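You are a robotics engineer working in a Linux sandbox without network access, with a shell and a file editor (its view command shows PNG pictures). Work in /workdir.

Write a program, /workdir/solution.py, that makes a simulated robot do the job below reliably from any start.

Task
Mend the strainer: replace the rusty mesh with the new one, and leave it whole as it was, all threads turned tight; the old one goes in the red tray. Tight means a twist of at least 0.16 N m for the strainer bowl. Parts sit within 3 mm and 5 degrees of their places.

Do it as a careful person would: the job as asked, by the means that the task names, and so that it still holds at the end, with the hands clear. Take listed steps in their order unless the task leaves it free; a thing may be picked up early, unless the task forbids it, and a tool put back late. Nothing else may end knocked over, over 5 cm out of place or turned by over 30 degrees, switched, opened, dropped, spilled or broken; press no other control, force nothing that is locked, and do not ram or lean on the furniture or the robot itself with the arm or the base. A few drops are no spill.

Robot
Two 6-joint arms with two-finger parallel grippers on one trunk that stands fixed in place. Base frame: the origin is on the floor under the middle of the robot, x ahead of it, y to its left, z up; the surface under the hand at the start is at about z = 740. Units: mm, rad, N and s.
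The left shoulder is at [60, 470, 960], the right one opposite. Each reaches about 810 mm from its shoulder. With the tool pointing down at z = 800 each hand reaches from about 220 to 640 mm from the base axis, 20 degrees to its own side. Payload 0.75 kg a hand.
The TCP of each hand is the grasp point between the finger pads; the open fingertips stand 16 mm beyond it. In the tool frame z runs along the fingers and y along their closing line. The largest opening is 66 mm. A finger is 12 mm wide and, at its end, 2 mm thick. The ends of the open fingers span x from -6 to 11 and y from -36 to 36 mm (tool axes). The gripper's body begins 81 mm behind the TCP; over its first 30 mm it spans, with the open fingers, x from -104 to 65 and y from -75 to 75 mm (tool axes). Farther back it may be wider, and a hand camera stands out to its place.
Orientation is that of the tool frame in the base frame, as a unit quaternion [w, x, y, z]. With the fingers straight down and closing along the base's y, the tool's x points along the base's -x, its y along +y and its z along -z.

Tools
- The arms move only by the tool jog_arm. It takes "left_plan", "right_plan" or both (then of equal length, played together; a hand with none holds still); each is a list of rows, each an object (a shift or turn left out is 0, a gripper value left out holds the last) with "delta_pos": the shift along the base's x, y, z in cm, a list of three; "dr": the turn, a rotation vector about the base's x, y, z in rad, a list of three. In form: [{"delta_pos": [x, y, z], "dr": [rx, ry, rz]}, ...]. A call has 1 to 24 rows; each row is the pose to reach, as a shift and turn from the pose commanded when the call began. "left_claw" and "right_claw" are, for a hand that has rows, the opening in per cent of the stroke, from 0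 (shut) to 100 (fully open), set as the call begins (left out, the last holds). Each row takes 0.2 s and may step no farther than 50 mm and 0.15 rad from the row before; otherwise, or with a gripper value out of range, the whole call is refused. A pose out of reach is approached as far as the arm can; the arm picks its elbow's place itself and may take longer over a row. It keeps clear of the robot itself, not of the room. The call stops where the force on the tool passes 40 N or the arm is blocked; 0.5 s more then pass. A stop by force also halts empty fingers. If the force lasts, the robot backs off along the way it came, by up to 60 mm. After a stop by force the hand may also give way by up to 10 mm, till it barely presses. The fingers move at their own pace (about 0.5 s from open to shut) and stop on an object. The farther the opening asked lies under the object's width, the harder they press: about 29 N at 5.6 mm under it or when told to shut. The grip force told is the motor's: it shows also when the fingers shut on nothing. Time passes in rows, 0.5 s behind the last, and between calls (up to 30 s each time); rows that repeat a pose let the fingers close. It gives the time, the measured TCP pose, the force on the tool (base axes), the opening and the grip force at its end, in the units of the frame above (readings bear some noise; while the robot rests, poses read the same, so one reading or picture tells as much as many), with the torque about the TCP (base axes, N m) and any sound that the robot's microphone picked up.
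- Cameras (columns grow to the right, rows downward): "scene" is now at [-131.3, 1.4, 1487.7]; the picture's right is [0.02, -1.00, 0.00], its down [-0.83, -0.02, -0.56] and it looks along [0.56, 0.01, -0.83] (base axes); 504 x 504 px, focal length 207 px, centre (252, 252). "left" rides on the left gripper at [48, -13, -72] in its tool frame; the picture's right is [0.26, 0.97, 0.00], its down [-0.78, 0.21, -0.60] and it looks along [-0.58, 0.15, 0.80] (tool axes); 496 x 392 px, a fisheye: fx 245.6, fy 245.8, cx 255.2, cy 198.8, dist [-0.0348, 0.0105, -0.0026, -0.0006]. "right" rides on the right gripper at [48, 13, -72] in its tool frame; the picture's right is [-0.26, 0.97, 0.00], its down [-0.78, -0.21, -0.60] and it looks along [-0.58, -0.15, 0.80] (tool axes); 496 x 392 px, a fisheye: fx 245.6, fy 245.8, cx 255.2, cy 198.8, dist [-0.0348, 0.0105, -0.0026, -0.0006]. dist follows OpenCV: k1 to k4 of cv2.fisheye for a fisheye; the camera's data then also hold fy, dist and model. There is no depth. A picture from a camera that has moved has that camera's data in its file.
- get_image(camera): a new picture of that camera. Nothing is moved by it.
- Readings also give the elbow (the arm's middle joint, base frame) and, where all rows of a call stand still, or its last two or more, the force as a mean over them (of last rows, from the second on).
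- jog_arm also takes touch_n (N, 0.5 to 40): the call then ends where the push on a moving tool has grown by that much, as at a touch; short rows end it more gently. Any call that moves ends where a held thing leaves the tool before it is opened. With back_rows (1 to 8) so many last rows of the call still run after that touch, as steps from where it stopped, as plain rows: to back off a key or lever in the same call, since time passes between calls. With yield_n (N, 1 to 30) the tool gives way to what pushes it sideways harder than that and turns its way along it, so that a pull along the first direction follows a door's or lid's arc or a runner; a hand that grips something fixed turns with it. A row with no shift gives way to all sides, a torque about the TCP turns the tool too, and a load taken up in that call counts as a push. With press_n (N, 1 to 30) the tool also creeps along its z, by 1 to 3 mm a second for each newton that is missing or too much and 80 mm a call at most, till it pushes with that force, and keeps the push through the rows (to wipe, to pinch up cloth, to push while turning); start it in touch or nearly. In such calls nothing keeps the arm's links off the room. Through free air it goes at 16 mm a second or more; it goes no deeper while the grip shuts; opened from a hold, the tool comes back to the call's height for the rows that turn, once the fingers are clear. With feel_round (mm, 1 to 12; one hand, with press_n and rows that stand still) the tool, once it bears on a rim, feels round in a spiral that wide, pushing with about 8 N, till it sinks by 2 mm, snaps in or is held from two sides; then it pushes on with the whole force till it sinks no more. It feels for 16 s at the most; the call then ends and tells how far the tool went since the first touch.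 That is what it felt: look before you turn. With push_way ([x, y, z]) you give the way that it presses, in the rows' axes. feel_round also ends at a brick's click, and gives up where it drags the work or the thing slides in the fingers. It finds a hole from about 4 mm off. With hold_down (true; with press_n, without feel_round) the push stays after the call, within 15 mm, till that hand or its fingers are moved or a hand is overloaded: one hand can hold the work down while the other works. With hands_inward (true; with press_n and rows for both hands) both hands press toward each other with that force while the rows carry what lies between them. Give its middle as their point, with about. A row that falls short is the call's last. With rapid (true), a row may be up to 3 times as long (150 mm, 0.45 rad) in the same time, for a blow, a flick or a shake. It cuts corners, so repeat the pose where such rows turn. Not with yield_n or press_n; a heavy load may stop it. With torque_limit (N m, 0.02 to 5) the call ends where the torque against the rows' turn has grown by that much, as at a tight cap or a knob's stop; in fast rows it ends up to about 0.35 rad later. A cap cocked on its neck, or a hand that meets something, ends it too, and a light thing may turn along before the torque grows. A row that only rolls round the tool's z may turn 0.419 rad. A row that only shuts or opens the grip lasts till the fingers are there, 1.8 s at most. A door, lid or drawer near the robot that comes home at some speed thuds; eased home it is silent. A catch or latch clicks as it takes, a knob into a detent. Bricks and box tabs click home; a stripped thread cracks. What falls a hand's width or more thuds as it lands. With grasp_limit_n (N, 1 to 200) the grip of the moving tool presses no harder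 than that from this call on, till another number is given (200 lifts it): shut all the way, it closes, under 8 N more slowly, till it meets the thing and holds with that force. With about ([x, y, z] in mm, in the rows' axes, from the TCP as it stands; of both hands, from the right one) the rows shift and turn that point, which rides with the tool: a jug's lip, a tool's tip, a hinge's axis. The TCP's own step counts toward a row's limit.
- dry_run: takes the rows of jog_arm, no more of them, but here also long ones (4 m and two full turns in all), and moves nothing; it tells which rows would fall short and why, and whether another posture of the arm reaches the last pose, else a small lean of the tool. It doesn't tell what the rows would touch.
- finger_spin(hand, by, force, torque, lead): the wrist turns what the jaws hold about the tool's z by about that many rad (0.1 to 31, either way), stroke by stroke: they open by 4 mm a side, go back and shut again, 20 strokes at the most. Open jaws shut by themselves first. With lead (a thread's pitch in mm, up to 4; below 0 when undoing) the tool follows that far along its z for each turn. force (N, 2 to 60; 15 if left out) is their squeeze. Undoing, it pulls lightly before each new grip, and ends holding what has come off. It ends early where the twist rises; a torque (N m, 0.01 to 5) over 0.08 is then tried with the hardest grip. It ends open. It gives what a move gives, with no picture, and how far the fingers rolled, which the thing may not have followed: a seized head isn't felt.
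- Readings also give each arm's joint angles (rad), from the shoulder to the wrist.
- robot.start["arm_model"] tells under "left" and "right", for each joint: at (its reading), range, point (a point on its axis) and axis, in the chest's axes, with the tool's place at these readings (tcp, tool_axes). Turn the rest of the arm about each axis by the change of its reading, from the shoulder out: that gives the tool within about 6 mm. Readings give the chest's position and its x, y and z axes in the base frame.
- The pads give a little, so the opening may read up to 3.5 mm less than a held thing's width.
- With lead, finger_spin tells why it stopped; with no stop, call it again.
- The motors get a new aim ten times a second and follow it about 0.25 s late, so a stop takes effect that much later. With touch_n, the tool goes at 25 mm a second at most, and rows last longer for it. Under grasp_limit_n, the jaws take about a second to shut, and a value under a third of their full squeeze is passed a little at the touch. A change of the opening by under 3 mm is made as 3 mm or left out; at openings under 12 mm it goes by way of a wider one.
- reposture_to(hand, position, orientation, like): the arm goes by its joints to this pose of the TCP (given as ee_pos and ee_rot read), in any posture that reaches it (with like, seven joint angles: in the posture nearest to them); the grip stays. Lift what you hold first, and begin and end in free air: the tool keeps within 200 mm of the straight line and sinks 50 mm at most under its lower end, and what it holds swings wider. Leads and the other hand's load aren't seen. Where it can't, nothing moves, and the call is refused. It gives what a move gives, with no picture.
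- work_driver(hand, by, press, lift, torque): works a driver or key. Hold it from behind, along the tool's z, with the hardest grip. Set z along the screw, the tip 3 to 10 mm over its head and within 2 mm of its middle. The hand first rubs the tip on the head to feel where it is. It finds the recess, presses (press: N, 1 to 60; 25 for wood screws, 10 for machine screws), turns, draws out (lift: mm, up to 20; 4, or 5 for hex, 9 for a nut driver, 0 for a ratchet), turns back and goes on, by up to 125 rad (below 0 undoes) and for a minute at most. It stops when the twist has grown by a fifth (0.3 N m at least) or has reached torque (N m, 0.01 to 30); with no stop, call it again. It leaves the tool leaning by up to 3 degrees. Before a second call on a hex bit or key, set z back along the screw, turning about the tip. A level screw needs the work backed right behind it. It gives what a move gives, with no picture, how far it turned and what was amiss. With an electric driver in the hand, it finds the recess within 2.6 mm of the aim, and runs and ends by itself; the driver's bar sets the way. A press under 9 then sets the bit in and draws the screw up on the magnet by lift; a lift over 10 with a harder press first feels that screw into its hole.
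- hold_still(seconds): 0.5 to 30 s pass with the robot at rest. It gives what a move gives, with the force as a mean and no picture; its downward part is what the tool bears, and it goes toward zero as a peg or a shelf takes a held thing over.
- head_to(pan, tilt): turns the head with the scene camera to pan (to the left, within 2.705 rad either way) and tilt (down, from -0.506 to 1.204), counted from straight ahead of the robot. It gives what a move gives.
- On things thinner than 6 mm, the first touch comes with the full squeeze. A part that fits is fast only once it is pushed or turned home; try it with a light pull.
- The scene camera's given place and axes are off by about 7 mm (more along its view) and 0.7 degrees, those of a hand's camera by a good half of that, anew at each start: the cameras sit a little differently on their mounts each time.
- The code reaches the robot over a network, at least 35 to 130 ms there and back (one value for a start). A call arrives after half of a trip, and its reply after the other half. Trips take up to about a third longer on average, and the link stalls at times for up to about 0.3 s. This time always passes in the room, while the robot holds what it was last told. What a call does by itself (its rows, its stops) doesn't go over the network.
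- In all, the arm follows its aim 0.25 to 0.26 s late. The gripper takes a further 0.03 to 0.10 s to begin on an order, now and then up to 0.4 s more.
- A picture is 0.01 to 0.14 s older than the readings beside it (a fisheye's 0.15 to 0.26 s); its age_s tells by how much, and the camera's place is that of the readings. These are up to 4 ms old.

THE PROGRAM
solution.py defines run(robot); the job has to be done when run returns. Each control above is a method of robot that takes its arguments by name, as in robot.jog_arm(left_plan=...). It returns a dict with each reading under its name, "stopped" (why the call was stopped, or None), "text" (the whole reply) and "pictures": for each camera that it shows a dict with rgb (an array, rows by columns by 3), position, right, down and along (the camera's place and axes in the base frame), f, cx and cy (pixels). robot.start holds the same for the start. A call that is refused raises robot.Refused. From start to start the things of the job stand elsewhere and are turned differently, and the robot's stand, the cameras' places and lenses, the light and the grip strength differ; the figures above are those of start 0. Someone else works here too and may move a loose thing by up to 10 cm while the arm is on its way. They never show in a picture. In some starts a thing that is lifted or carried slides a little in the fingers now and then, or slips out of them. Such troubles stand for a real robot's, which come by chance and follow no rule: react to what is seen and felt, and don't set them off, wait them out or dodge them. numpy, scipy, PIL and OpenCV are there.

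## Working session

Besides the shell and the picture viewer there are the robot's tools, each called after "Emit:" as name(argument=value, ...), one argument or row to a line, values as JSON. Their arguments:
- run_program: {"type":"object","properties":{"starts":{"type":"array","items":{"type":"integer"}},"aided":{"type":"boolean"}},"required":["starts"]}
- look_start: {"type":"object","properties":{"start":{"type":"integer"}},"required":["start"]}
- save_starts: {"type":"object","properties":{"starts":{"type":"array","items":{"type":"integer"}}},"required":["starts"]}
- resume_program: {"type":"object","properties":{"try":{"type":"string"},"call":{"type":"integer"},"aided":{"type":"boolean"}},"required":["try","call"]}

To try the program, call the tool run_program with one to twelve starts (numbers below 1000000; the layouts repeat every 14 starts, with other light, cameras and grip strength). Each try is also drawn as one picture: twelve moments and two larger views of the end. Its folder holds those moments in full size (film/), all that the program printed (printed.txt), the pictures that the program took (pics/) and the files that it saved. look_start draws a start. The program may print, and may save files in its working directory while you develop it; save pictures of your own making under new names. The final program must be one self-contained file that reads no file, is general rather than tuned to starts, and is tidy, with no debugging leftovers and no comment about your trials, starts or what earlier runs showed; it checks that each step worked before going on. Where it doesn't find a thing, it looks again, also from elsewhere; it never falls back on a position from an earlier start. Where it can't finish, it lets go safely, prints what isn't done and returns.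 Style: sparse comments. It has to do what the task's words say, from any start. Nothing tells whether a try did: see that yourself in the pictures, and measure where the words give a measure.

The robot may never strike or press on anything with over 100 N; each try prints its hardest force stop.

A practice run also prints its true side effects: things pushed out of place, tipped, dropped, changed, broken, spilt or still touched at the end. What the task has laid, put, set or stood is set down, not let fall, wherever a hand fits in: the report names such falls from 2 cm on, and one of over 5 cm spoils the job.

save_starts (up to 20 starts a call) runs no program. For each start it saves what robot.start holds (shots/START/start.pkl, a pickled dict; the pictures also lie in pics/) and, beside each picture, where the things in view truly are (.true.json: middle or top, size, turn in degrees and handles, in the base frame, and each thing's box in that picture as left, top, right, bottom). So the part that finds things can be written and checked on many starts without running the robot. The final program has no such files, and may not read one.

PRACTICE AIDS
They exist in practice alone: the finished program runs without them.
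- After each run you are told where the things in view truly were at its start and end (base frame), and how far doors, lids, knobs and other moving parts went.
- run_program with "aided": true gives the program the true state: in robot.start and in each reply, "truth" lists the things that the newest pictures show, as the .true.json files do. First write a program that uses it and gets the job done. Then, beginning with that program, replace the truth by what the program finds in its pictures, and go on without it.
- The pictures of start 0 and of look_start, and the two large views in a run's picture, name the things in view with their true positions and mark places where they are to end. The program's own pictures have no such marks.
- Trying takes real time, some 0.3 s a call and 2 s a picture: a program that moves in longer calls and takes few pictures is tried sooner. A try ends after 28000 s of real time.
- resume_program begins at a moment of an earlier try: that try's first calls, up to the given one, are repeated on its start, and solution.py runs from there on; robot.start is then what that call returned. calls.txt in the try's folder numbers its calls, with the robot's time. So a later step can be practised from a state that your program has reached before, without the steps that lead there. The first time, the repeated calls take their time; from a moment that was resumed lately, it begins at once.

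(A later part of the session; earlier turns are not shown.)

```bash
cd /workdir && cat src/10_geometry.py src/20_vision.py
```

```text
"""Mend the strainer: take it apart, swap the rusty mesh for the new one, rebuild it."""
import copy
import math

import cv2
import numpy as np
from scipy.spatial.transform import Rotation

X, Y, Z = np.eye(3)
TABLE = 740.0


class Trouble(Exception):
    """A step did not work."""


class Stopped(Trouble):
    """A move ended early."""


def turn(vector):
    return Rotation.from_rotvec(vector).as_matrix()


def turn_of(R):
    return Rotation.from_matrix(R).as_rotvec()


def unit(v):
    return v / (np.linalg.norm(v, axis=-1, keepdims=True) + 1e-12)


def heading(yaw):
    return np.array([math.cos(yaw), math.sin(yaw), 0.0])


def bearing(v):
    return math.atan2(v[1], v[0])


def wrap(angle, period=2 * math.pi):
    return (angle + period / 2) % period - period / 2


def between(a, b):
    """The least turn that takes direction a to direction b, as a rotation vector."""
    axis = np.cross(a, b)
    return unit(axis) * math.atan2(np.linalg.norm(axis), a @ b)


def pose(p=(0, 0, 0), R=np.eye(3)):
    T = np.eye(4)
    T[:3, :3], T[:3, 3] = R, p
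    return T


def inverse(T):
    return pose(-T[:3, :3].T @ T[:3, 3], T[:3, :3].T)


def apply(T, points):
    return np.asarray(points, float) @ T[:3, :3].T + T[:3, 3]


def shifted(T, step):
    return pose(step) @ T


def attitude(yaw, tilt=0.0):
    """Tool axes: fingers down, then swung outward by tilt toward the heading yaw."""
    return turn(yaw * Z) @ turn(-tilt * Y) @ np.diag([-1.0, 1.0, -1.0])


def aligned(T, axis=Z):
    """T, turned the least way that lays its z along axis."""
    return pose(T[:3, 3], turn(between(T[:3, 2], axis)) @ T[:3, :3])


def flat(v):
    return math.hypot(v[0], v[1])


# ---------------------------------------------------------------- shapes and edge fitting

class Shape:
    """Edges and solids of a thing about its z axis.

    rims: (r, z); walls: (r, z0, z1), opaque drums; glass: clear drums;
    rings: closed polygons; boxes: (low corner, high corner), which only hide edges.
    """

    def __init__(self, rims=(), walls=(), glass=(), rings=(), boxes=()):
        self.rims, self.walls, self.glass = list(rims), list(walls), list(glass)
        self.rings, self.boxes = list(rings), list(boxes)
        lines = [self.circle(r, z) for r, z in self.rims]
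        lines += [self.line(a, b) for ring in self.rings
                  for a, b in zip(ring, np.roll(ring, 1, axis=0))]
        self.fixed = lines

    @staticmethod
    def circle(r, z):
        n = max(12, int(math.pi * r))
        a = np.arange(n) * 2 * math.pi / n
        return (np.c_[r * np.cos(a), r * np.sin(a), np.full(n, z)],
                np.c_[-np.sin(a), np.cos(a), np.zeros(n)] * 2 * math.pi * r / n)

    @staticmethod
    def line(a, b):
        a, b = np.array(a, float), np.array(b, float)
        n = max(2, int(np.linalg.norm(b - a) / 3))
        return a + np.outer((np.arange(n) + 0.5) / n, b - a), np.tile((b - a) / n, (n, 1))

    def carrying(self, other, height=0.0):
        up = height * Z
        return Shape(self.rims + [(r, z + height) for r, z in other.rims],
                     self.walls + [(r, a + height, b + height) for r, a, b in other.walls],
                     self.glass + [(r, a + height, b + height) for r, a, b in other.glass],
                     self.rings + [ring + up for ring in other.rings],
                     self.boxes + [(lo + up, hi + up) for lo, hi in other.boxes])

    def edges(self, eye):
        """Edge points that show from eye, and the step along the edge at each."""
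        lines = list(self.fixed)
        for r, z0, z1 in self.walls + self.glass:
            if flat(eye) > r * 1.05:
                for side in (-1, 1):
                    foot = r * heading(bearing(eye) + side * math.acos(r / flat(eye)))
                    lines.append(self.line(foot + z0 * Z, foot + z1 * Z))
        points, steps = (np.concatenate(part) for part in zip(*lines))
        seen = ~self.hides(eye, points, -0.3)
        return points[seen], steps[seen]

    def hides(self, eye, points, margin):
        d = points - eye
        d = np.where(np.abs(d) < 1e-9, 1e-9, d)
        hidden = np.zeros(len(points), bool)
        a, b = (d[:, :2] ** 2).sum(1), d[:, :2] @ eye[:2]
        for r, z0, z1 in self.walls:
            disc = b * b - a * (eye[:2] @ eye[:2] - (r + margin) ** 2)
            root = np.sqrt(np.maximum(disc, 0))
            u, v = (z0 - margin - eye[2]) / d[:, 2], (z1 + margin - eye[2]) / d[:, 2]
            enter = np.maximum(np.maximum((-b - root) / a, np.minimum(u, v)), 0)
            leave = np.minimum(np.minimum((-b + root) / a, np.maximum(u, v)), 1)
            hidden |= (disc > 0) & (leave > enter)
        for lo, hi in self.boxes:
            u, v = (lo - margin - eye) / d, (hi + margin - eye) / d
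            enter = np.maximum(np.minimum(u, v).max(1), 0)
            hidden |= np.minimum(np.maximum(u, v).min(1), 1) > enter
        return hidden


class View:
    """A picture with its camera's pose."""

    BINS = 12

    def __init__(self, picture, T=None):
        self.lens = picture
        self.rgb = cv2.GaussianBlur(np.asarray(picture["rgb"], np.float32), (0, 0), 0.7)
        self.size = np.array(self.rgb.shape[1::-1])
        self.T = self.given(picture) if T is None else T
        self.open = np.ones(self.rgb.shape[:2], np.uint8)
        if "dist" in picture:
            v, u = np.indices(self.open.shape)
            self.open[np.hypot(u - picture["cx"], v - picture["cy"]) > 1.02 * picture["f"]] = 0
        self.open[:3] = self.open[-3:] = self.open[:, :3] = self.open[:, -3:] = 0
        self._response, self._tints = None, {}

    @staticmethod
    def given(picture):
        u, _, v = np.linalg.svd(np.array([picture[k] for k in ("right", "down", "along")]).T)
        return pose(picture["position"], u @ v)

    def within(self, frame):
        view = copy.copy(self)
        view.T = inverse(frame) @ self.T
        return view

    @property
    def eye(self):
        return self.T[:3, 3]

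    def stretch(self, angle):
        k, a2 = self.lens["dist"], angle * angle
        return 1 + a2 * (k[0] + a2 * (k[1] + a2 * (k[2] + a2 * k[3])))

    def project(self, points):
        q = (points - self.eye) @ self.T[:3, :3]
        if "dist" in self.lens:
            r = np.hypot(q[..., 0], q[..., 1]) + 1e-9
            angle = np.minimum(np.arctan2(r, q[..., 2]), 1.6)
            scale = angle * self.stretch(angle) / r
        else:
            scale = 1 / np.maximum(q[..., 2], 1e-3)
        lens = self.lens
        return (q[..., :2] * scale[..., None] * [lens["f"], lens.get("fy", lens["f"])]
                + [lens["cx"], lens["cy"]])

    def ray(self, uv):
        lens = self.lens
        xy = (np.asarray(uv, float) - [lens["cx"], lens["cy"]]) / [lens["f"], lens.get("fy", lens["f"])]
        r = np.linalg.norm(xy, axis=-1, keepdims=True) + 1e-9
        angle = np.arctan(r)
        if "dist" in lens:
            for _ in range(8):
                angle = r / self.stretch(angle)
        return np.concatenate([np.sin(angle) * xy / r, np.cos(angle)], -1) @ self.T[:3, :3].T

    def on_level(self, uv, z):
        d = self.ray(uv)
        return self.eye + d * (z - self.eye[2]) / np.minimum(d[..., 2:], -1e-3)

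    def pixel(self, uv):
        q = np.clip(np.rint(uv), 0, self.size - 1).astype(int)
        return q[..., 1], q[..., 0]

    def shows(self, uv):
        return self.open[self.pixel(uv)] > 0

    def colour(self, uv):
        uv = np.asarray(uv, np.float32)
        return cv2.remap(self.rgb, uv[..., 0], uv[..., 1], cv2.INTER_LINEAR,
                         borderMode=cv2.BORDER_REPLICATE)

    def outline(self, shape, T, blockers=()):
        """Model points of the visible edges, their pixels, normals and weights."""
        points, steps = shape.edges(apply(inverse(T), self.eye))
        world = apply(T, points)
        uv = self.project(world)
        along = (self.project(apply(T, points + 0.05 * steps)) - uv) / 0.05
        seen = self.shows(uv)
        for other, at in blockers:
            back = inverse(at)
            seen &= ~other.hides(apply(back, self.eye), apply(back, world), 1.0)
        weight = np.minimum(np.linalg.norm(along, axis=1) / 4, 1.5)
        return points[seen], uv[seen], (unit(along)[:, ::-1] * [-1, 1])[seen], weight[seen]

    def crossings(self, uv, normal, span, keep=4):
        """The clearest edges across each normal: their offsets and strengths (0 to 1)."""
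        s = np.arange(-span - 1.5, span + 1.6, 0.5)
        across = uv[:, None] + s[None, :, None] * normal[:, None]
        tangent = (normal[:, ::-1] * [-1, 1])[:, None]
        profile = sum(self.colour(across + k * tangent) for k in (-1.5, 0, 1.5)) / 3
        slope = np.linalg.norm(profile[:, 2:] - profile[:, :-2], axis=2)
        a, b, c = slope[:, :-2], slope[:, 1:-1], slope[:, 2:]
        floor = 2.5 + 0.03 * profile[:, 2:-2].mean(2)
        strength = np.where((b > a) & (b >= c), b ** 3 / (b ** 3 + floor ** 3), 0)
        offset = s[2:-2] + np.clip(0.25 * (a - c) / np.minimum(a - 2 * b + c, -1e-6), -0.5, 0.5)
        best = np.argsort(-strength, axis=1)[:, :keep]
        return np.take_along_axis(offset, best, 1), np.take_along_axis(strength, best, 1)

    def response(self):
        """For each edge direction, a smooth map of how well the picture shows such an edge."""
        if self._response is None:
            gx, gy = (cv2.Sobel(self.rgb, cv2.CV_32F, dx, 1 - dx) / 8 for dx in (1, 0))
            xx, xy, yy = (cv2.GaussianBlur((a * b).sum(2), (0, 0), 0.8)
                          for a, b in ((gx, gx), (gx, gy), (gy, gy)))
            energy = xx + yy
            norm = energy + 0.5 * cv2.GaussianBlur(energy, (0, 0), 3) + (2.5 + 0.03 * self.rgb.mean(2)) ** 2
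            maps = []
            for k in range(self.BINS):
                c, s = math.cos(k * 2 * math.pi / self.BINS), math.sin(k * 2 * math.pi / self.BINS)
                aligned = np.maximum(((xx - yy) * c + 2 * xy * s) / (energy + 1e-6), 0)
                maps.append(cv2.GaussianBlur(aligned ** 2 * energy / norm * self.open, (0, 0), 1.0))
            self._response = np.array(maps)
        return self._response

    def slide(self, uv, normal, weight, shifts):
        """Edge support for an outline at each of several pixel shifts."""
        bins = np.rint(np.arctan2(normal[:, 1], normal[:, 0]) * self.BINS / math.pi).astype(int)
        rows, cols = self.pixel(uv[None] + shifts[:, None])
        return self.response()[bins % self.BINS, rows, cols] @ weight / (weight.sum() + 5)

    def tint(self, thing):
        if thing.tint not in self._tints:
            mask = (thing.tint(self.rgb) * self.open).astype(np.float32)
            self._tints[thing.tint] = cv2.GaussianBlur(mask, (0, 0), 0.6)
        return self._tints[thing.tint]

    def tinted(self, tint, marks, shifts):
        """How well the better half of the marks fall on the tint, at each pixel shift."""
        values = tint[self.pixel(self.project(marks)[None] + shifts[:, None])]
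        return np.sort(values, 1)[:, len(marks) // 2:].mean(1)


class Fit:
    def __init__(self, T, score):
        self.T, self.score = T, score

    @property
    def p(self):
        return self.T[:3, 3]

    @property
    def axis(self):
        return self.T[:3, 2]


def refine(view, shape, T, spread, prior=None, blockers=(), blur=3.0):
    """Draw a shape's pose onto the picture's edges.

    spread: how far the pose may stray from the prior, as three turns about the
    shape's own axes and three shifts along the world's.
    """
    prior = T if prior is None else prior
    stiff = 1 / np.asarray(spread, float) ** 2
    score = 0.0
    for sigma in [s for s in (5.0, 3.0, 2.0, 1.3, 0.9, 0.7) if s <= blur]:
        points, uv, normal, weight = view.outline(shape, T, blockers)
        if len(points) < 8:
            return Fit(T, 0.0)
        offset, strength = view.crossings(uv, normal, math.ceil(3 * sigma))
        world = apply(T, points)
        moves = [np.cross(T[:3, k], world - T[:3, 3]) for k in range(3)] + list(np.eye(3))
        J = np.stack([((view.project(world + 1e-3 * m) - uv) * normal).sum(1) / 1e-3 for m in moves], 1)
        strayed = np.r_[turn_of(prior[:3, :3].T @ T[:3, :3]), T[:3, 3] - prior[:3, 3]]
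        step = np.zeros(6)
        for _ in range(4):
            like = strength * np.exp(-0.5 * ((offset - (J @ step)[:, None]) / sigma) ** 2)
            share = like / (like.sum(1, keepdims=True) + 0.25) * weight[:, None] / (1 + sigma) ** 2
            step = np.linalg.solve(J.T @ (J * share.sum(1)[:, None]) + np.diag(stiff),
                                   J.T @ (share * offset).sum(1) - stiff * strayed)
        T = pose(T[:3, 3] + step[3:], T[:3, :3] @ turn(step[:3]))
        near = strength * np.exp(-0.5 * (offset - (J @ step)[:, None]) ** 2)
        score = near.max(1) @ weight / (weight.sum() + 5)
    return Fit(T, score)


def pixel_grid(radius, step):
    a = np.arange(-(radius // step), radius // step + 1) * step
    grid = np.stack(np.meshgrid(a, a), -1).reshape(-1, 2)
    return grid[np.hypot(*grid.T) <= radius]


def sweep(view, thing, guesses, radius, blockers=(), tint=None, keep=4):
    """The likeliest poses within radius (mm, level) of the guesses, by sliding their outlines."""
    found = []
    for T in guesses:
        _, uv, normal, weight = view.outline(thing.shape, T, blockers)
        if len(uv) < 8:
            continue
        marks = apply(T, thing.marks)
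        anchor = marks.mean(0)
        scale = view.lens["f"] / np.linalg.norm(anchor - view.eye)
        shifts = pixel_grid(radius * scale + 2, 2 if radius * scale > 12 else 1)
        thin = slice(None, None, 1 + len(uv) // 160)
        support = view.slide(uv[thin], normal[thin], weight[thin], shifts)
        if tint is not None:
            support = support * view.tinted(tint, marks, shifts)
        for _ in range(3 if len(guesses) < 20 else 1):
            k = support.argmax()
            moved = view.on_level(view.project(anchor) + shifts[k], anchor[2]) - anchor
            found.append((support[k], shifted(T, moved)))
            support = np.where(np.hypot(*(shifts - shifts[k]).T) < 5, -1, support)
    found.sort(key=lambda f: -f[0])
    best = []
    for _, T in found:
        if len(best) < keep and all(np.linalg.norm(T[:3, 3] - B[:3, 3]) > 3
                                    or np.abs(T[:3, :3] - B[:3, :3]).max() > 0.12 for B in best):
            best.append(T)
    return best


def polish(view, thing, guesses, spread, blockers=()):
    fits = [refine(view, thing.shape, T, spread, blockers=blockers, blur=5) for T in guesses]
    if not fits:
        return Fit(np.eye(4), 0.0)
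    best = max(fits, key=lambda fit: fit.score)
    return refine(view, thing.shape, best.T, spread, blockers=blockers, blur=2)


def track(view, thing, T, radius=8.0, blockers=(), lean=0.05):
    """A thing's pose, where it is known to within about radius."""
    guesses = [shifted(T @ pose(R=turn(yaw * Z)), dz * Z)
               for yaw in thing.turns for dz in ((-10, 0, 10) if radius > 12 else (0,))]
    spread = [lean, lean, thing.spin, 10, 10, 8]
    return polish(view, thing, sweep(view, thing, guesses, radius, blockers, keep=3 + len(thing.turns)), spread, blockers)


def search(view, thing, allowed, blockers=()):
    """A thing's pose at any allowed place on the table, in any way that it can rest."""
    tint = view.tint(thing)
    pixels = np.argwhere(tint > 0.5)[:, ::-1]
    guesses = []
    for rest in thing.rests:
        anchor = apply(rest, thing.marks.mean(0))
        cells = np.unique(np.rint(view.on_level(pixels, anchor[2])[:, :2] / 40), axis=0) * 40
        guesses += [shifted(rest, np.r_[cell - anchor[:2], 0]) for cell in cells[allowed(cells)]]
    fits = [polish(view, thing, [T], [0.04, 0.04, thing.spin, 10, 10, 6] if T[2, 2] > 0.9 else
                   [0.2, 0.02, thing.spin, 10, 10, 6], blockers)
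            for T in sweep(view, thing, guesses, 30, blockers, tint, keep=10)]
    for fit in fits:
        fit.score *= likeness(view, thing, fit.T)
    return max(fits, key=lambda fit: fit.score, default=Fit(np.eye(4), 0.0))


def likeness(view, thing, T):
    """From 0 to 1: the thing is well in view at T, has its tint, and stands out by it."""
    tint = view.tint(thing)
    uv = view.project(apply(T, thing.shape.edges(apply(inverse(T), view.eye))[0]))
    hull = cv2.convexHull(uv.astype(np.float32))[:, 0]
    around = hull + 5 * unit(hull - hull.mean(0))
    inside = view.tinted(tint, apply(T, thing.marks), np.zeros((1, 2)))[0]
    outside = 0 if thing.tint is anything else tint[view.pixel(around)].mean()
    return min(1, 0.3 + inside) * min(1, 1.15 - outside) * min(1, 0.25 + view.shows(uv).mean())


def blue(rgb):
    r, g, b = cv2.split(rgb)
    return (b > 1.7 * r + 5) & (b > 1.2 * g)


def red(rgb):
    r, g, b = cv2.split(rgb)
    return (r > 1.55 * g + 8) & (g < 1.3 * b + 8)


def white(rgb):
    r, g, b = cv2.split(rgb)
    low = rgb.min(2)
    ground = cv2.medianBlur(low.astype(np.uint8), 81)
    return (low > 0.72 * rgb.max(2)) & (2 * g < 1.1 * (r + b)) & (low > 1.12 * ground + 4)


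def dark(rgb):
    high = rgb.max(2)
    return high < 0.55 * np.percentile(high, 75)


def anything(rgb):
    return np.ones(rgb.shape[:2], bool)


class Ground:
    """A map of where the table is bare: the smooth, warm or green areas round things that stand on it."""

    CELL, SIZE = 5.0, (150, 280)
    CORNER = np.array([100.0, -700.0, TABLE])

    def __init__(self, view, drums):
        self.points = self.CORNER + self.CELL * np.indices((*self.SIZE, 1))[..., 0].transpose(1, 2, 0)
        shade = np.log(view.colour(view.project(self.points)) + 15)
        slope = np.hypot(*(cv2.Sobel(shade, cv2.CV_32F, dx, 1 - dx) / 8 for dx in (1, 0))).max(2)
        gap = np.min([np.linalg.norm(self.points - place, axis=2) - radius for place, radius in drums], 0)
        near = (gap > 10) & (gap < 110)
        blueness = shade[..., 2] - shade[..., :2].max(2)
        light = shade.max(2)
        plain = ((slope < 0.07) & (blueness < np.percentile(blueness[near], 65) + 0.09)
                 & (light > np.percentile(light[near], 65) - 0.7) & (gap > -20))
        plain = cv2.morphologyEx(plain.astype(np.uint8), cv2.MORPH_OPEN, np.ones((3, 3)))
        count, labels = cv2.connectedComponents(plain, connectivity=4)
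        wanted = np.bincount(labels[near & (plain > 0)], minlength=count) > 150
        bare = cv2.morphologyEx(wanted[labels].astype(np.uint8), cv2.MORPH_CLOSE, np.ones((7, 7)))
        self.room = self.CELL * cv2.distanceTransform(np.pad(bare, 1), cv2.DIST_L2, 5)[1:-1, 1:-1]
        self.front = self.points[bare > 0, 0].min(initial=400)


# ---------------------------------------------------------------- the fingers in the picture

def finger_corners(width, side):
    """Tool-frame corners of a finger's outline: root, the tip's two ends, the back."""
    corners = np.array([[-23.35, 5.68, -45], [-2.06, 0, 16], [8.17, 0.14, 16], [13.02, 12.57, -10]])
    return (corners + [0, width / 2, 0]) * [1, side, 1]


def mask_fingers(view, tool, width):
    for side in (-1, 1):
        root, low, high, back = finger_corners(width, side)
        chain = [low + 1.6 * (root - low), low, high, high + 2.6 * (back - high),
                 np.array([10, side * (width / 2 + 70), -70]), low + 1.6 * (root - low)]
        border = np.concatenate([np.linspace(a, b, 8) for a, b in zip(chain, chain[1:])])
        polygon = [np.rint(view.project(apply(tool, border))).astype(np.int32)]
        cv2.fillPoly(view.open, polygon, 0)
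        cv2.polylines(view.open, polygon, True, 0, 4)


def find_mount(pictures, nominal, width):
    """The camera's true pose in the tool frame, from the outline of the fingers."""
    points, steps = [], []
    for side in (-1, 1):
        root, low, high, back = finger_corners(width, side)
        for a, b, start, end, n in ((high, low, 0.2, 0.8, 8), (low, root, 0.04, 1, 24), (back, high, 0, 0.95, 16)):
            points.append(a + np.outer(np.linspace(start, end, n), b - a))
            steps.append(np.tile(side * unit(b - a), (n, 1)))
    points, steps = np.concatenate(points), np.concatenate(steps)
    view = View(pictures[0], nominal)
    view.rgb = np.mean([View(p).rgb.max(2) for p in pictures], 0)

    def outline():
        uv = view.project(points)
        return uv, unit(view.project(points + 0.1 * steps) - uv)[:, ::-1] * [-1, 1]

    normal = outline()[1]
    a = np.arange(-12, 12.1, 1.5)
    grid = np.stack(np.meshgrid(a, a, a), -1).reshape(-1, 3)
    uv = view.project(points[None] - grid[:, None])
    contrast = np.log((view.colour(uv + 3 * normal) + 10) / (view.colour(uv - 3 * normal) + 10))
    view.T = shifted(nominal, grid[np.clip(contrast, -0.6, 0.6).mean(1).argmax()])
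    stiff = 0.5 / np.array([0.005] * 3 + [4.0] * 3) ** 2
    for span in (8, 6, 4, 3, 2, 2):
        uv, normal = outline()
        s = np.arange(-span - 0.5, span + 0.6, 0.5)
        profile = view.colour(uv[:, None] + s[None, :, None] * normal[:, None])
        rise = np.maximum(profile[:, 2:] - profile[:, :-2], 0)
        peak = (rise / (profile[:, :-2] + 10)).argmax(1)
        rise = rise ** 3 * (np.abs(np.arange(rise.shape[1]) - peak[:, None]) <= 4) + 1e-9
        offset = rise @ s[1:-1] / rise.sum(1)
        moves = [np.cross(points - view.eye, axis) for axis in np.eye(3)] + list(-np.eye(3))
        J = np.stack([((view.project(points + 1e-3 * m) - uv) * normal).sum(1) / 1e-3 for m in moves], 1)
        w = (rise.max(1) > 500) / (1 + (offset / (0.3 * span)) ** 2)
        strayed = np.r_[turn_of(view.T[:3, :3] @ nominal[:3, :3].T), view.eye - nominal[:3, 3]]
        step = np.linalg.solve(J.T @ (J * w[:, None]) + np.diag(stiff), J.T @ (w * offset) - stiff * strayed)
        view.T = pose(view.eye + step[3:], turn(step[:3]) @ view.T[:3, :3])
    return view.T, w.mean()
```

```bash
cd /workdir && cat src/30_shapes.py src/40_arm.py
```

```text
# ---------------------------------------------------------------- the things (mm, from each one's foot)

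def rectangle(a, b, z, x=0.0):
    return np.array([[x + a, b, z], [x - a, b, z], [x - a, -b, z], [x + a, -b, z]], float)


def octagon(r, z):
    return np.array([r * heading(k * math.pi / 4) + z * Z for k in range(8)])


def box(low, high):
    return np.array(low, float), np.array(high, float)


def on_axis(z0, z1):
    return np.outer(np.linspace(z0, z1, 8), Z)


def standing(period=0.0):
    """Poses upright on the table, through one period of the thing's turn."""
    return [pose(TABLE * Z, turn(yaw * Z)) for yaw in np.arange(0, period + 0.01, 0.2)]


def lying(radius, pitch=0.0, period=2 * math.pi):
    """Poses on its side, with the thing's x pointing up."""
    return [pose((TABLE + radius) * Z, turn(yaw * Z) @ turn((pitch - math.pi / 2) * Y))
            for yaw in np.arange(0, period, math.pi / 8)]


class Thing:
    """marks: points that show its tint; rests: the ways in which it can rest on the table."""

    def __init__(self, name, shape, tint, marks, rests, radius, height, turns=(0.0,), spin=1e-3):
        self.name, self.shape, self.tint, self.marks, self.rests = name, shape, tint, marks, rests
        self.radius, self.height, self.turns, self.spin = radius, height, turns, spin
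        self.T, self.lost = None, False


class Part(Thing):
    """A part of the strainer.

    seat, entry, clear: its foot's height on the head when home, where it begins to fit, and when free.
    hold: the height on it that the fingertips reach down to; width: its width there.
    """

    def __init__(self, *thing, seat, entry, clear, hold, width, **options):
        super().__init__(*thing, **options)
        self.seat, self.entry, self.clear, self.hold, self.width = seat, entry, clear, hold, width


SEAT = 58.0
BODY = Shape(rims=[(31, SEAT), (31, 24.5)], walls=[(31, 24.5, SEAT)],
             rings=[rectangle(84.6, 59.5, 16), rectangle(85, 60, 0),
                    rectangle(6.1, 21, 51, 46.7), rectangle(6.1, 21, 51, -46.7)],
             boxes=[box((-84.6, -59.5, 0), (84.6, 59.5, 16)), box((-58, -9, 28), (58, 9, 46)),
                    box((56, -13, 24), (75, 13, 50)), box((-75, -13, 24), (-56, 13, 50)),
                    box((40.6, -21, 0), (52.8, 21, 51)), box((-52.8, -21, 0), (-40.6, 21, 51))])
BARE = BODY.carrying(Shape(rims=[(20.8, SEAT), (20.1, 67), (11, 68.3), (3.96, 119)],
                           walls=[(11, SEAT, 68.3), (3.96, 68.3, 119)], glass=[(20.1, SEAT, 67)]))
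TUBE = Shape(rims=[(15, 52.3), (11.55, 52.3), (15, 0)], walls=[(14.4, 0, 52.3)])
HAT = Shape(rims=[(15.05, 4.2), (15.05, 0), (8.7, 4.2), (8.3, 17)], walls=[(15.05, 0, 4.2), (8.7, 4.2, 16)])
JAR = Shape(rims=[(25, 74.3), (25, 12), (25, 0)], walls=[(15, 79.4, 93), (22.5, 0.5, 73)], glass=[(25, 0, 74.3)],
            rings=[octagon(16.3, 93), octagon(16.3, 79.4)])
SLEEVE = Shape(rims=[(29, 0), (29, 97.5), (27, 101), (10.4, 101), (10.3, 116)],
               walls=[(29, 0, 97.5), (10.4, 101, 115)], boxes=[box((-19, -19, 90), (19, 19, 101))])
DISH = Shape(rings=[rectangle(65, 55, 30), rectangle(61, 51, 30)])


def mesh(name, tint):
    return Part(name, TUBE, tint, np.r_[octagon(13.3, 52.3), on_axis(10, 42)],
                standing() + lying(15, period=math.pi), 15, 52.3,
                seat=SEAT, entry=68.3, clear=119, hold=34, width=28.8)


def keeper():
    return Part("keeper", HAT, red, on_axis(3, 14), standing() + lying(13.5, -0.47), 15, 17,
                seat=110.3, entry=119, clear=119, hold=6.5, width=16.6)


def bowl():
    return Part("bowl", JAR, dark, on_axis(82, 91), standing(0.7) + lying(25), 25, 93, turns=(-0.26, 0, 0.26),
                spin=0.15, seat=SEAT, entry=67, clear=128, hold=50, width=48.8)


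def cover():
    return Part("cover", SLEEVE, blue, on_axis(20, 95), standing() + lying(29), 29, 116,
                seat=SEAT, entry=132.3, clear=151, hold=106, width=20.4)


def tray():
    return Thing("tray", DISH, red, np.r_[rectangle(45, 35, 18), rectangle(25, 20, 18)], standing(math.pi),
                 85, 30, spin=0.15)


def head(stack):
    """The head as it looks with these parts on it."""
    shape, top, tint, marks = BARE, 119, anything, on_axis(30, 90)
    for part in stack:
        top = max(top, part.seat + part.height)
        if part.shape is SLEEVE:
            shape, tint, marks = BODY.carrying(SLEEVE, SEAT), blue, part.marks + SEAT * Z
        elif part.shape is JAR:
            shape = BODY.carrying(Shape(JAR.rims[:1], JAR.walls, JAR.glass), SEAT)
        else:
            shape = shape.carrying(part.shape, part.seat)
    return Thing("head", shape, tint, marks, standing(math.pi), 104, top, spin=0.1)


# ---------------------------------------------------------------- the arms

class Link:
    """The robot, with its newest readings."""

    def __init__(self, robot):
        self.robot, self.readings = robot, dict(robot.start)

    def call(self, name, **arguments):
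        reply = getattr(self.robot, name)(**arguments)
        self.readings.update(reply)
        return reply

    def picture(self, camera):
        return self.call("get_image", camera=camera)["pictures"][camera]


class Arm:
    """One arm, moved in joint terms so that the play in its joints can be led."""

    JOINTS = [0, 1, 3, 4, 5, 6]
    PLAY = np.array([2.4, 11.3, 6.8, 2.6, 2.8, 1.7]) * 1e-3
    SAG = 4.4e-5
    STROKE = 66.0

    def __init__(self, link, side):
        self.link, self.side = link, side
        start = link.readings
        model = start["arm_model"][side]
        chest = np.array(start["chest position"], float)
        self.home = np.array(model["at"])[self.JOINTS]
        self.limits = np.array(model["range"])[self.JOINTS]
        self.pivots = np.array(model["point"])[self.JOINTS] + chest
        self.axes = unit(np.array(model["axis"], float)[self.JOINTS])
        u, _, v = np.linalg.svd(np.array(model["tool_axes"]).T)
        self.home_tool = pose(np.array(model["tcp"]) + chest, u @ v)
        self.shoulder = self.pivots[1]
        self.hand_length = np.linalg.norm(self.home_tool[:3, 3] - self.pivots[4])
        self.upper = np.linalg.norm(self.pivots[2] - self.pivots[1])
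        self.fore = np.linalg.norm(self.pivots[4] - self.pivots[2])
        self.bias, self.offset, self.trim = np.zeros(6), np.zeros(3), np.zeros(6)
        self.aim = self.hung(self.q)
        self.held = self.grasp = None
        self.mount = inverse(self.reading()) @ View.given(start["pictures"][side])

    def forward(self, q):
        T, axes, pivots = np.eye(4), [], []
        for axis, pivot, R in zip(self.axes, self.pivots, turn(self.axes * (q - self.home)[:, None])):
            axes.append(T[:3, :3] @ axis)
            pivots.append(apply(T, pivot))
            T = T @ pose(pivot - R @ pivot, R)
        T = T @ self.home_tool
        return T, np.r_[np.cross(axes, T[:3, 3] - np.array(pivots)).T, np.array(axes).T]

    def solve(self, goal, q):
        """Joint angles near q for a tool pose, or None."""
        scale = np.array([1, 1, 1, 200, 200, 200.0])
        for _ in range(30):
            T, J = self.forward(q)
            miss = np.r_[goal[:3, 3] - T[:3, 3], turn_of(goal[:3, :3] @ T[:3, :3].T)] * scale
            if np.abs(miss).max() < 0.02:
                return q
            J = J * scale[:, None]
            step = np.linalg.solve(J.T @ J + 4 * np.eye(6), J.T @ miss)
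            q = q + step / max(1, np.abs(step).max() / 0.4)
        return None

    def reading(self):
        w, x, y, z = self.link.readings[self.side + "_ee_rot"]
        return pose(self.link.readings[self.side + "_ee_pos"], Rotation.from_quat([x, y, z, w]).as_matrix())

    @property
    def q(self):
        coarse = np.array(self.link.readings[self.side + "_joint angles"])[self.JOINTS]
        fine = self.solve(self.reading(), coarse)
        return coarse if fine is None else fine

    def tool_at(self, q):
        return shifted(self.forward(q + self.bias)[0], self.offset)

    @property
    def tool(self):
        return self.tool_at(self.q)

    @property
    def width(self):
        return self.link.readings[self.side + "_grip_width"]

    def outward(self, p):
        return bearing(p - self.shoulder)

    def wrist(self, T):
        """The wrist's place from the shoulder."""
        return T[:3, 3] - self.hand_length * T[:3, 2] - self.offset - self.shoulder

    def slack(self, T):
        """How much farther the wrist could be from the shoulder."""
        bend = self.limits[2, 0] + self.bias[2]
        return math.hypot(self.upper + self.fore * math.cos(bend), self.fore * math.sin(bend)) - np.linalg.norm(self.wrist(T))

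    def comfort(self, T):
        """1 where the arm is neither stretched nor straight at the wrist; below 0 where it cannot work."""
        wrist = self.wrist(T)
        far = np.linalg.norm(wrist)
        opening = math.acos(np.clip((far ** 2 + self.fore ** 2 - self.upper ** 2) / (2 * far * self.fore), -1, 1))
        pitch = math.atan2(wrist[2], flat(wrist)) - opening
        bend = np.linalg.norm(between(math.cos(pitch) * heading(bearing(wrist)) + math.sin(pitch) * Z, T[:3, 2]))
        return min(1.0, (self.slack(T) - 8) / 20, (bend - 0.15) / 0.25, (1.95 - bend) / 0.2, (far - 170) / 40)

    def in_reach(self, T):
        """T, drawn toward the shoulder if it is too far."""
        while self.slack(T) < 10 and flat(self.wrist(T)) > 100:
            T = shifted(T, -3 * heading(bearing(self.wrist(T))))
        return T

    def calibrate(self, sightings):
        """Fit the joints' errors to sightings (joint readings, pose in the camera) of one upright thing."""
        spread = np.array([0.015, 0.02, 0.025, 0.045, 0.03, 0.03, 6, 6, 12, 1e3, 1e3])
        weights = np.array([1, 1, 1, 100, 100])
        x = np.zeros(11)
        for _ in range(4):
            rows, misses = [np.diag(1 / spread)], [-x / spread]
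            for q, seen in sightings:
                T, J = self.forward(q + x[:6])
                thing = T @ self.mount @ seen
                point, axis = apply(thing, 100 * Z), thing[:3, 2]
                row = np.zeros((5, 11))
                row[:3, :6] = J[:3] + np.cross(J[3:].T, point - T[:3, 3]).T
                row[3:, :6] = np.cross(J[3:].T, axis).T[:2]
                row[:3, 6:9], row[:2, 9:] = np.eye(3), -np.eye(2)
                rows.append(row * weights[:, None])
                misses.append(np.r_[np.r_[x[9:], TABLE + 100] - point - x[6:9], -axis[:2]] * weights)
            x += np.linalg.lstsq(np.concatenate(rows), np.concatenate(misses), rcond=None)[0]
        self.bias, self.offset = x[:6], x[6:9]
        return np.abs(misses[1:]).max()

    def route(self, goals, step=30.0, start=None):
        """Joint readings along straight lines through the goals, or None if out of reach."""
        q = (self.q if start is None else start) + self.bias
        T, path = self.forward(q)[0], []
        for goal in goals:
            goal = shifted(goal, -self.offset)
            shift, twist = goal[:3, 3] - T[:3, 3], turn_of(goal[:3, :3] @ T[:3, :3].T)
            n = max(1, math.ceil(np.linalg.norm(shift) / step), math.ceil(np.linalg.norm(twist) / 0.1))
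            for k in range(1, n + 1):
                q = self.solve(pose(T[:3, 3] + shift * k / n, turn(twist * k / n) @ T[:3, :3]), q)
                if q is None or np.any(q - self.bias < self.limits[:, 0]) or np.any(q - self.bias > self.limits[:, 1]):
                    return None
                path.append(q - self.bias)
            T = goal
        return path

    def hung(self, q):
        """The aim at which the joints hang at q, amid their play."""
        return q + self.trim + np.array([0, self.SAG * self.forward(q)[1][2, 1], 0, 0, 0, 0])

    def send(self, aims, **options):
        """Command a series of joint aims."""
        rows = [self.forward(self.aim)[0]]
        for T in (self.forward(aim)[0] for aim in aims):
            last = rows[-1]
            shift, twist = T[:3, 3] - last[:3, 3], turn_of(T[:3, :3] @ last[:3, :3].T)
            rolls = np.linalg.norm(shift) < 1e-3 and np.linalg.norm(np.cross(twist, T[:3, 2])) < 1e-4
            n = max(1, math.ceil(np.linalg.norm(shift) / 48),
                    math.ceil(np.linalg.norm(twist) / (0.41 if rolls else 0.14)))
            rows += [pose(last[:3, 3] + shift * k / n, turn(twist * k / n) @ last[:3, :3]) for k in range(1, n + 1)]
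        for first in range(0, len(rows) - 1, 24):
            base = rows[first]
            plan = [{"delta_pos": ((T[:3, 3] - base[:3, 3]) / 10).tolist(),
                     "dr": turn_of(T[:3, :3] @ base[:3, :3].T).tolist()} for T in rows[first + 1:first + 25]]
            reply = self.link.call("jog_arm", **{self.side + "_plan": plan}, **options)
            if reply["stopped"]:
                self.aim = self.hung(self.q)
                raise Stopped(f"the {self.side} arm was stopped: {reply['stopped']}")
        self.aim = aims[-1]

    def follow(self, path, free=True, rest=2, **options):
        """Run through joint readings, each joint led by its play in the way it has to go.

        After a move in free air, what is missed is taken into the trim.
        """
        q = self.q
        moving = np.abs(np.array(path) - q).max(0) > 7e-4
        path = [np.where(moving, goal, q) for goal in path]
        last = path[-1] - (path[-2] if len(path) > 1 else q)
        if rest and np.abs(last).max() > 0.02:
            path[-1:] = [path[-1] - 0.35 * last, path[-1] - 0.08 * last, path[-1]]
        lead, aims = self.aim - self.hung(q), []
        for goal in path:
            way = np.clip((goal - q) / 3e-4, -1, 1)
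            new = np.clip(lead + np.abs(way) * (np.sign(way) * self.PLAY - lead), -self.PLAY, self.PLAY)
            if not aims and np.abs(new - lead).max() > 0.006:
                aims.append(self.hung(q) + new)
            q, lead = goal, new
            aims.append(self.hung(q) + lead)
        self.send(aims + aims[-1:] * rest, **options)
        if free and rest:
            miss = np.clip(q - self.q, -0.025, 0.025)
            self.trim += miss - 0.5 * np.clip(miss, -0.005, 0.005)

    def move(self, *goals, step=30.0, **options):
        path = self.route(goals, step)
        if path is None:
            raise Trouble(f"the {self.side} arm cannot reach {np.round(goals[-1][:3, 3])}")
        self.follow(path, **options)

    def miss(self, goal, point=(0, 0, 0)):
        return apply(goal, point) - apply(self.tool, point)

    def relax(self):
        """Aim at where the joints are, so that they push neither way."""
        self.send([self.hung(self.q)])

    def roll(self, by, pace=0.4, **options):
        n = math.ceil(abs(by) / pace)
        self.send([self.aim + np.eye(6)[5] * by * k / n for k in range(1, n + 1)], **options)

    def grip(self, width, force=200, rows=2):
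        claw = float(np.clip(100 * width / self.STROKE, 0, 100))
        self.link.call("jog_arm", **{self.side + "_plan": [{}] * rows, self.side + "_claw": claw},
                       grasp_limit_n=force)
        return self.width

    def view(self, picture, q):
        view = View(picture, self.tool_at(q) @ self.mount)
        mask_fingers(view, self.tool_at(q), self.width)
        return view

    def look(self):
        return self.view(self.link.picture(self.side), self.q)
```

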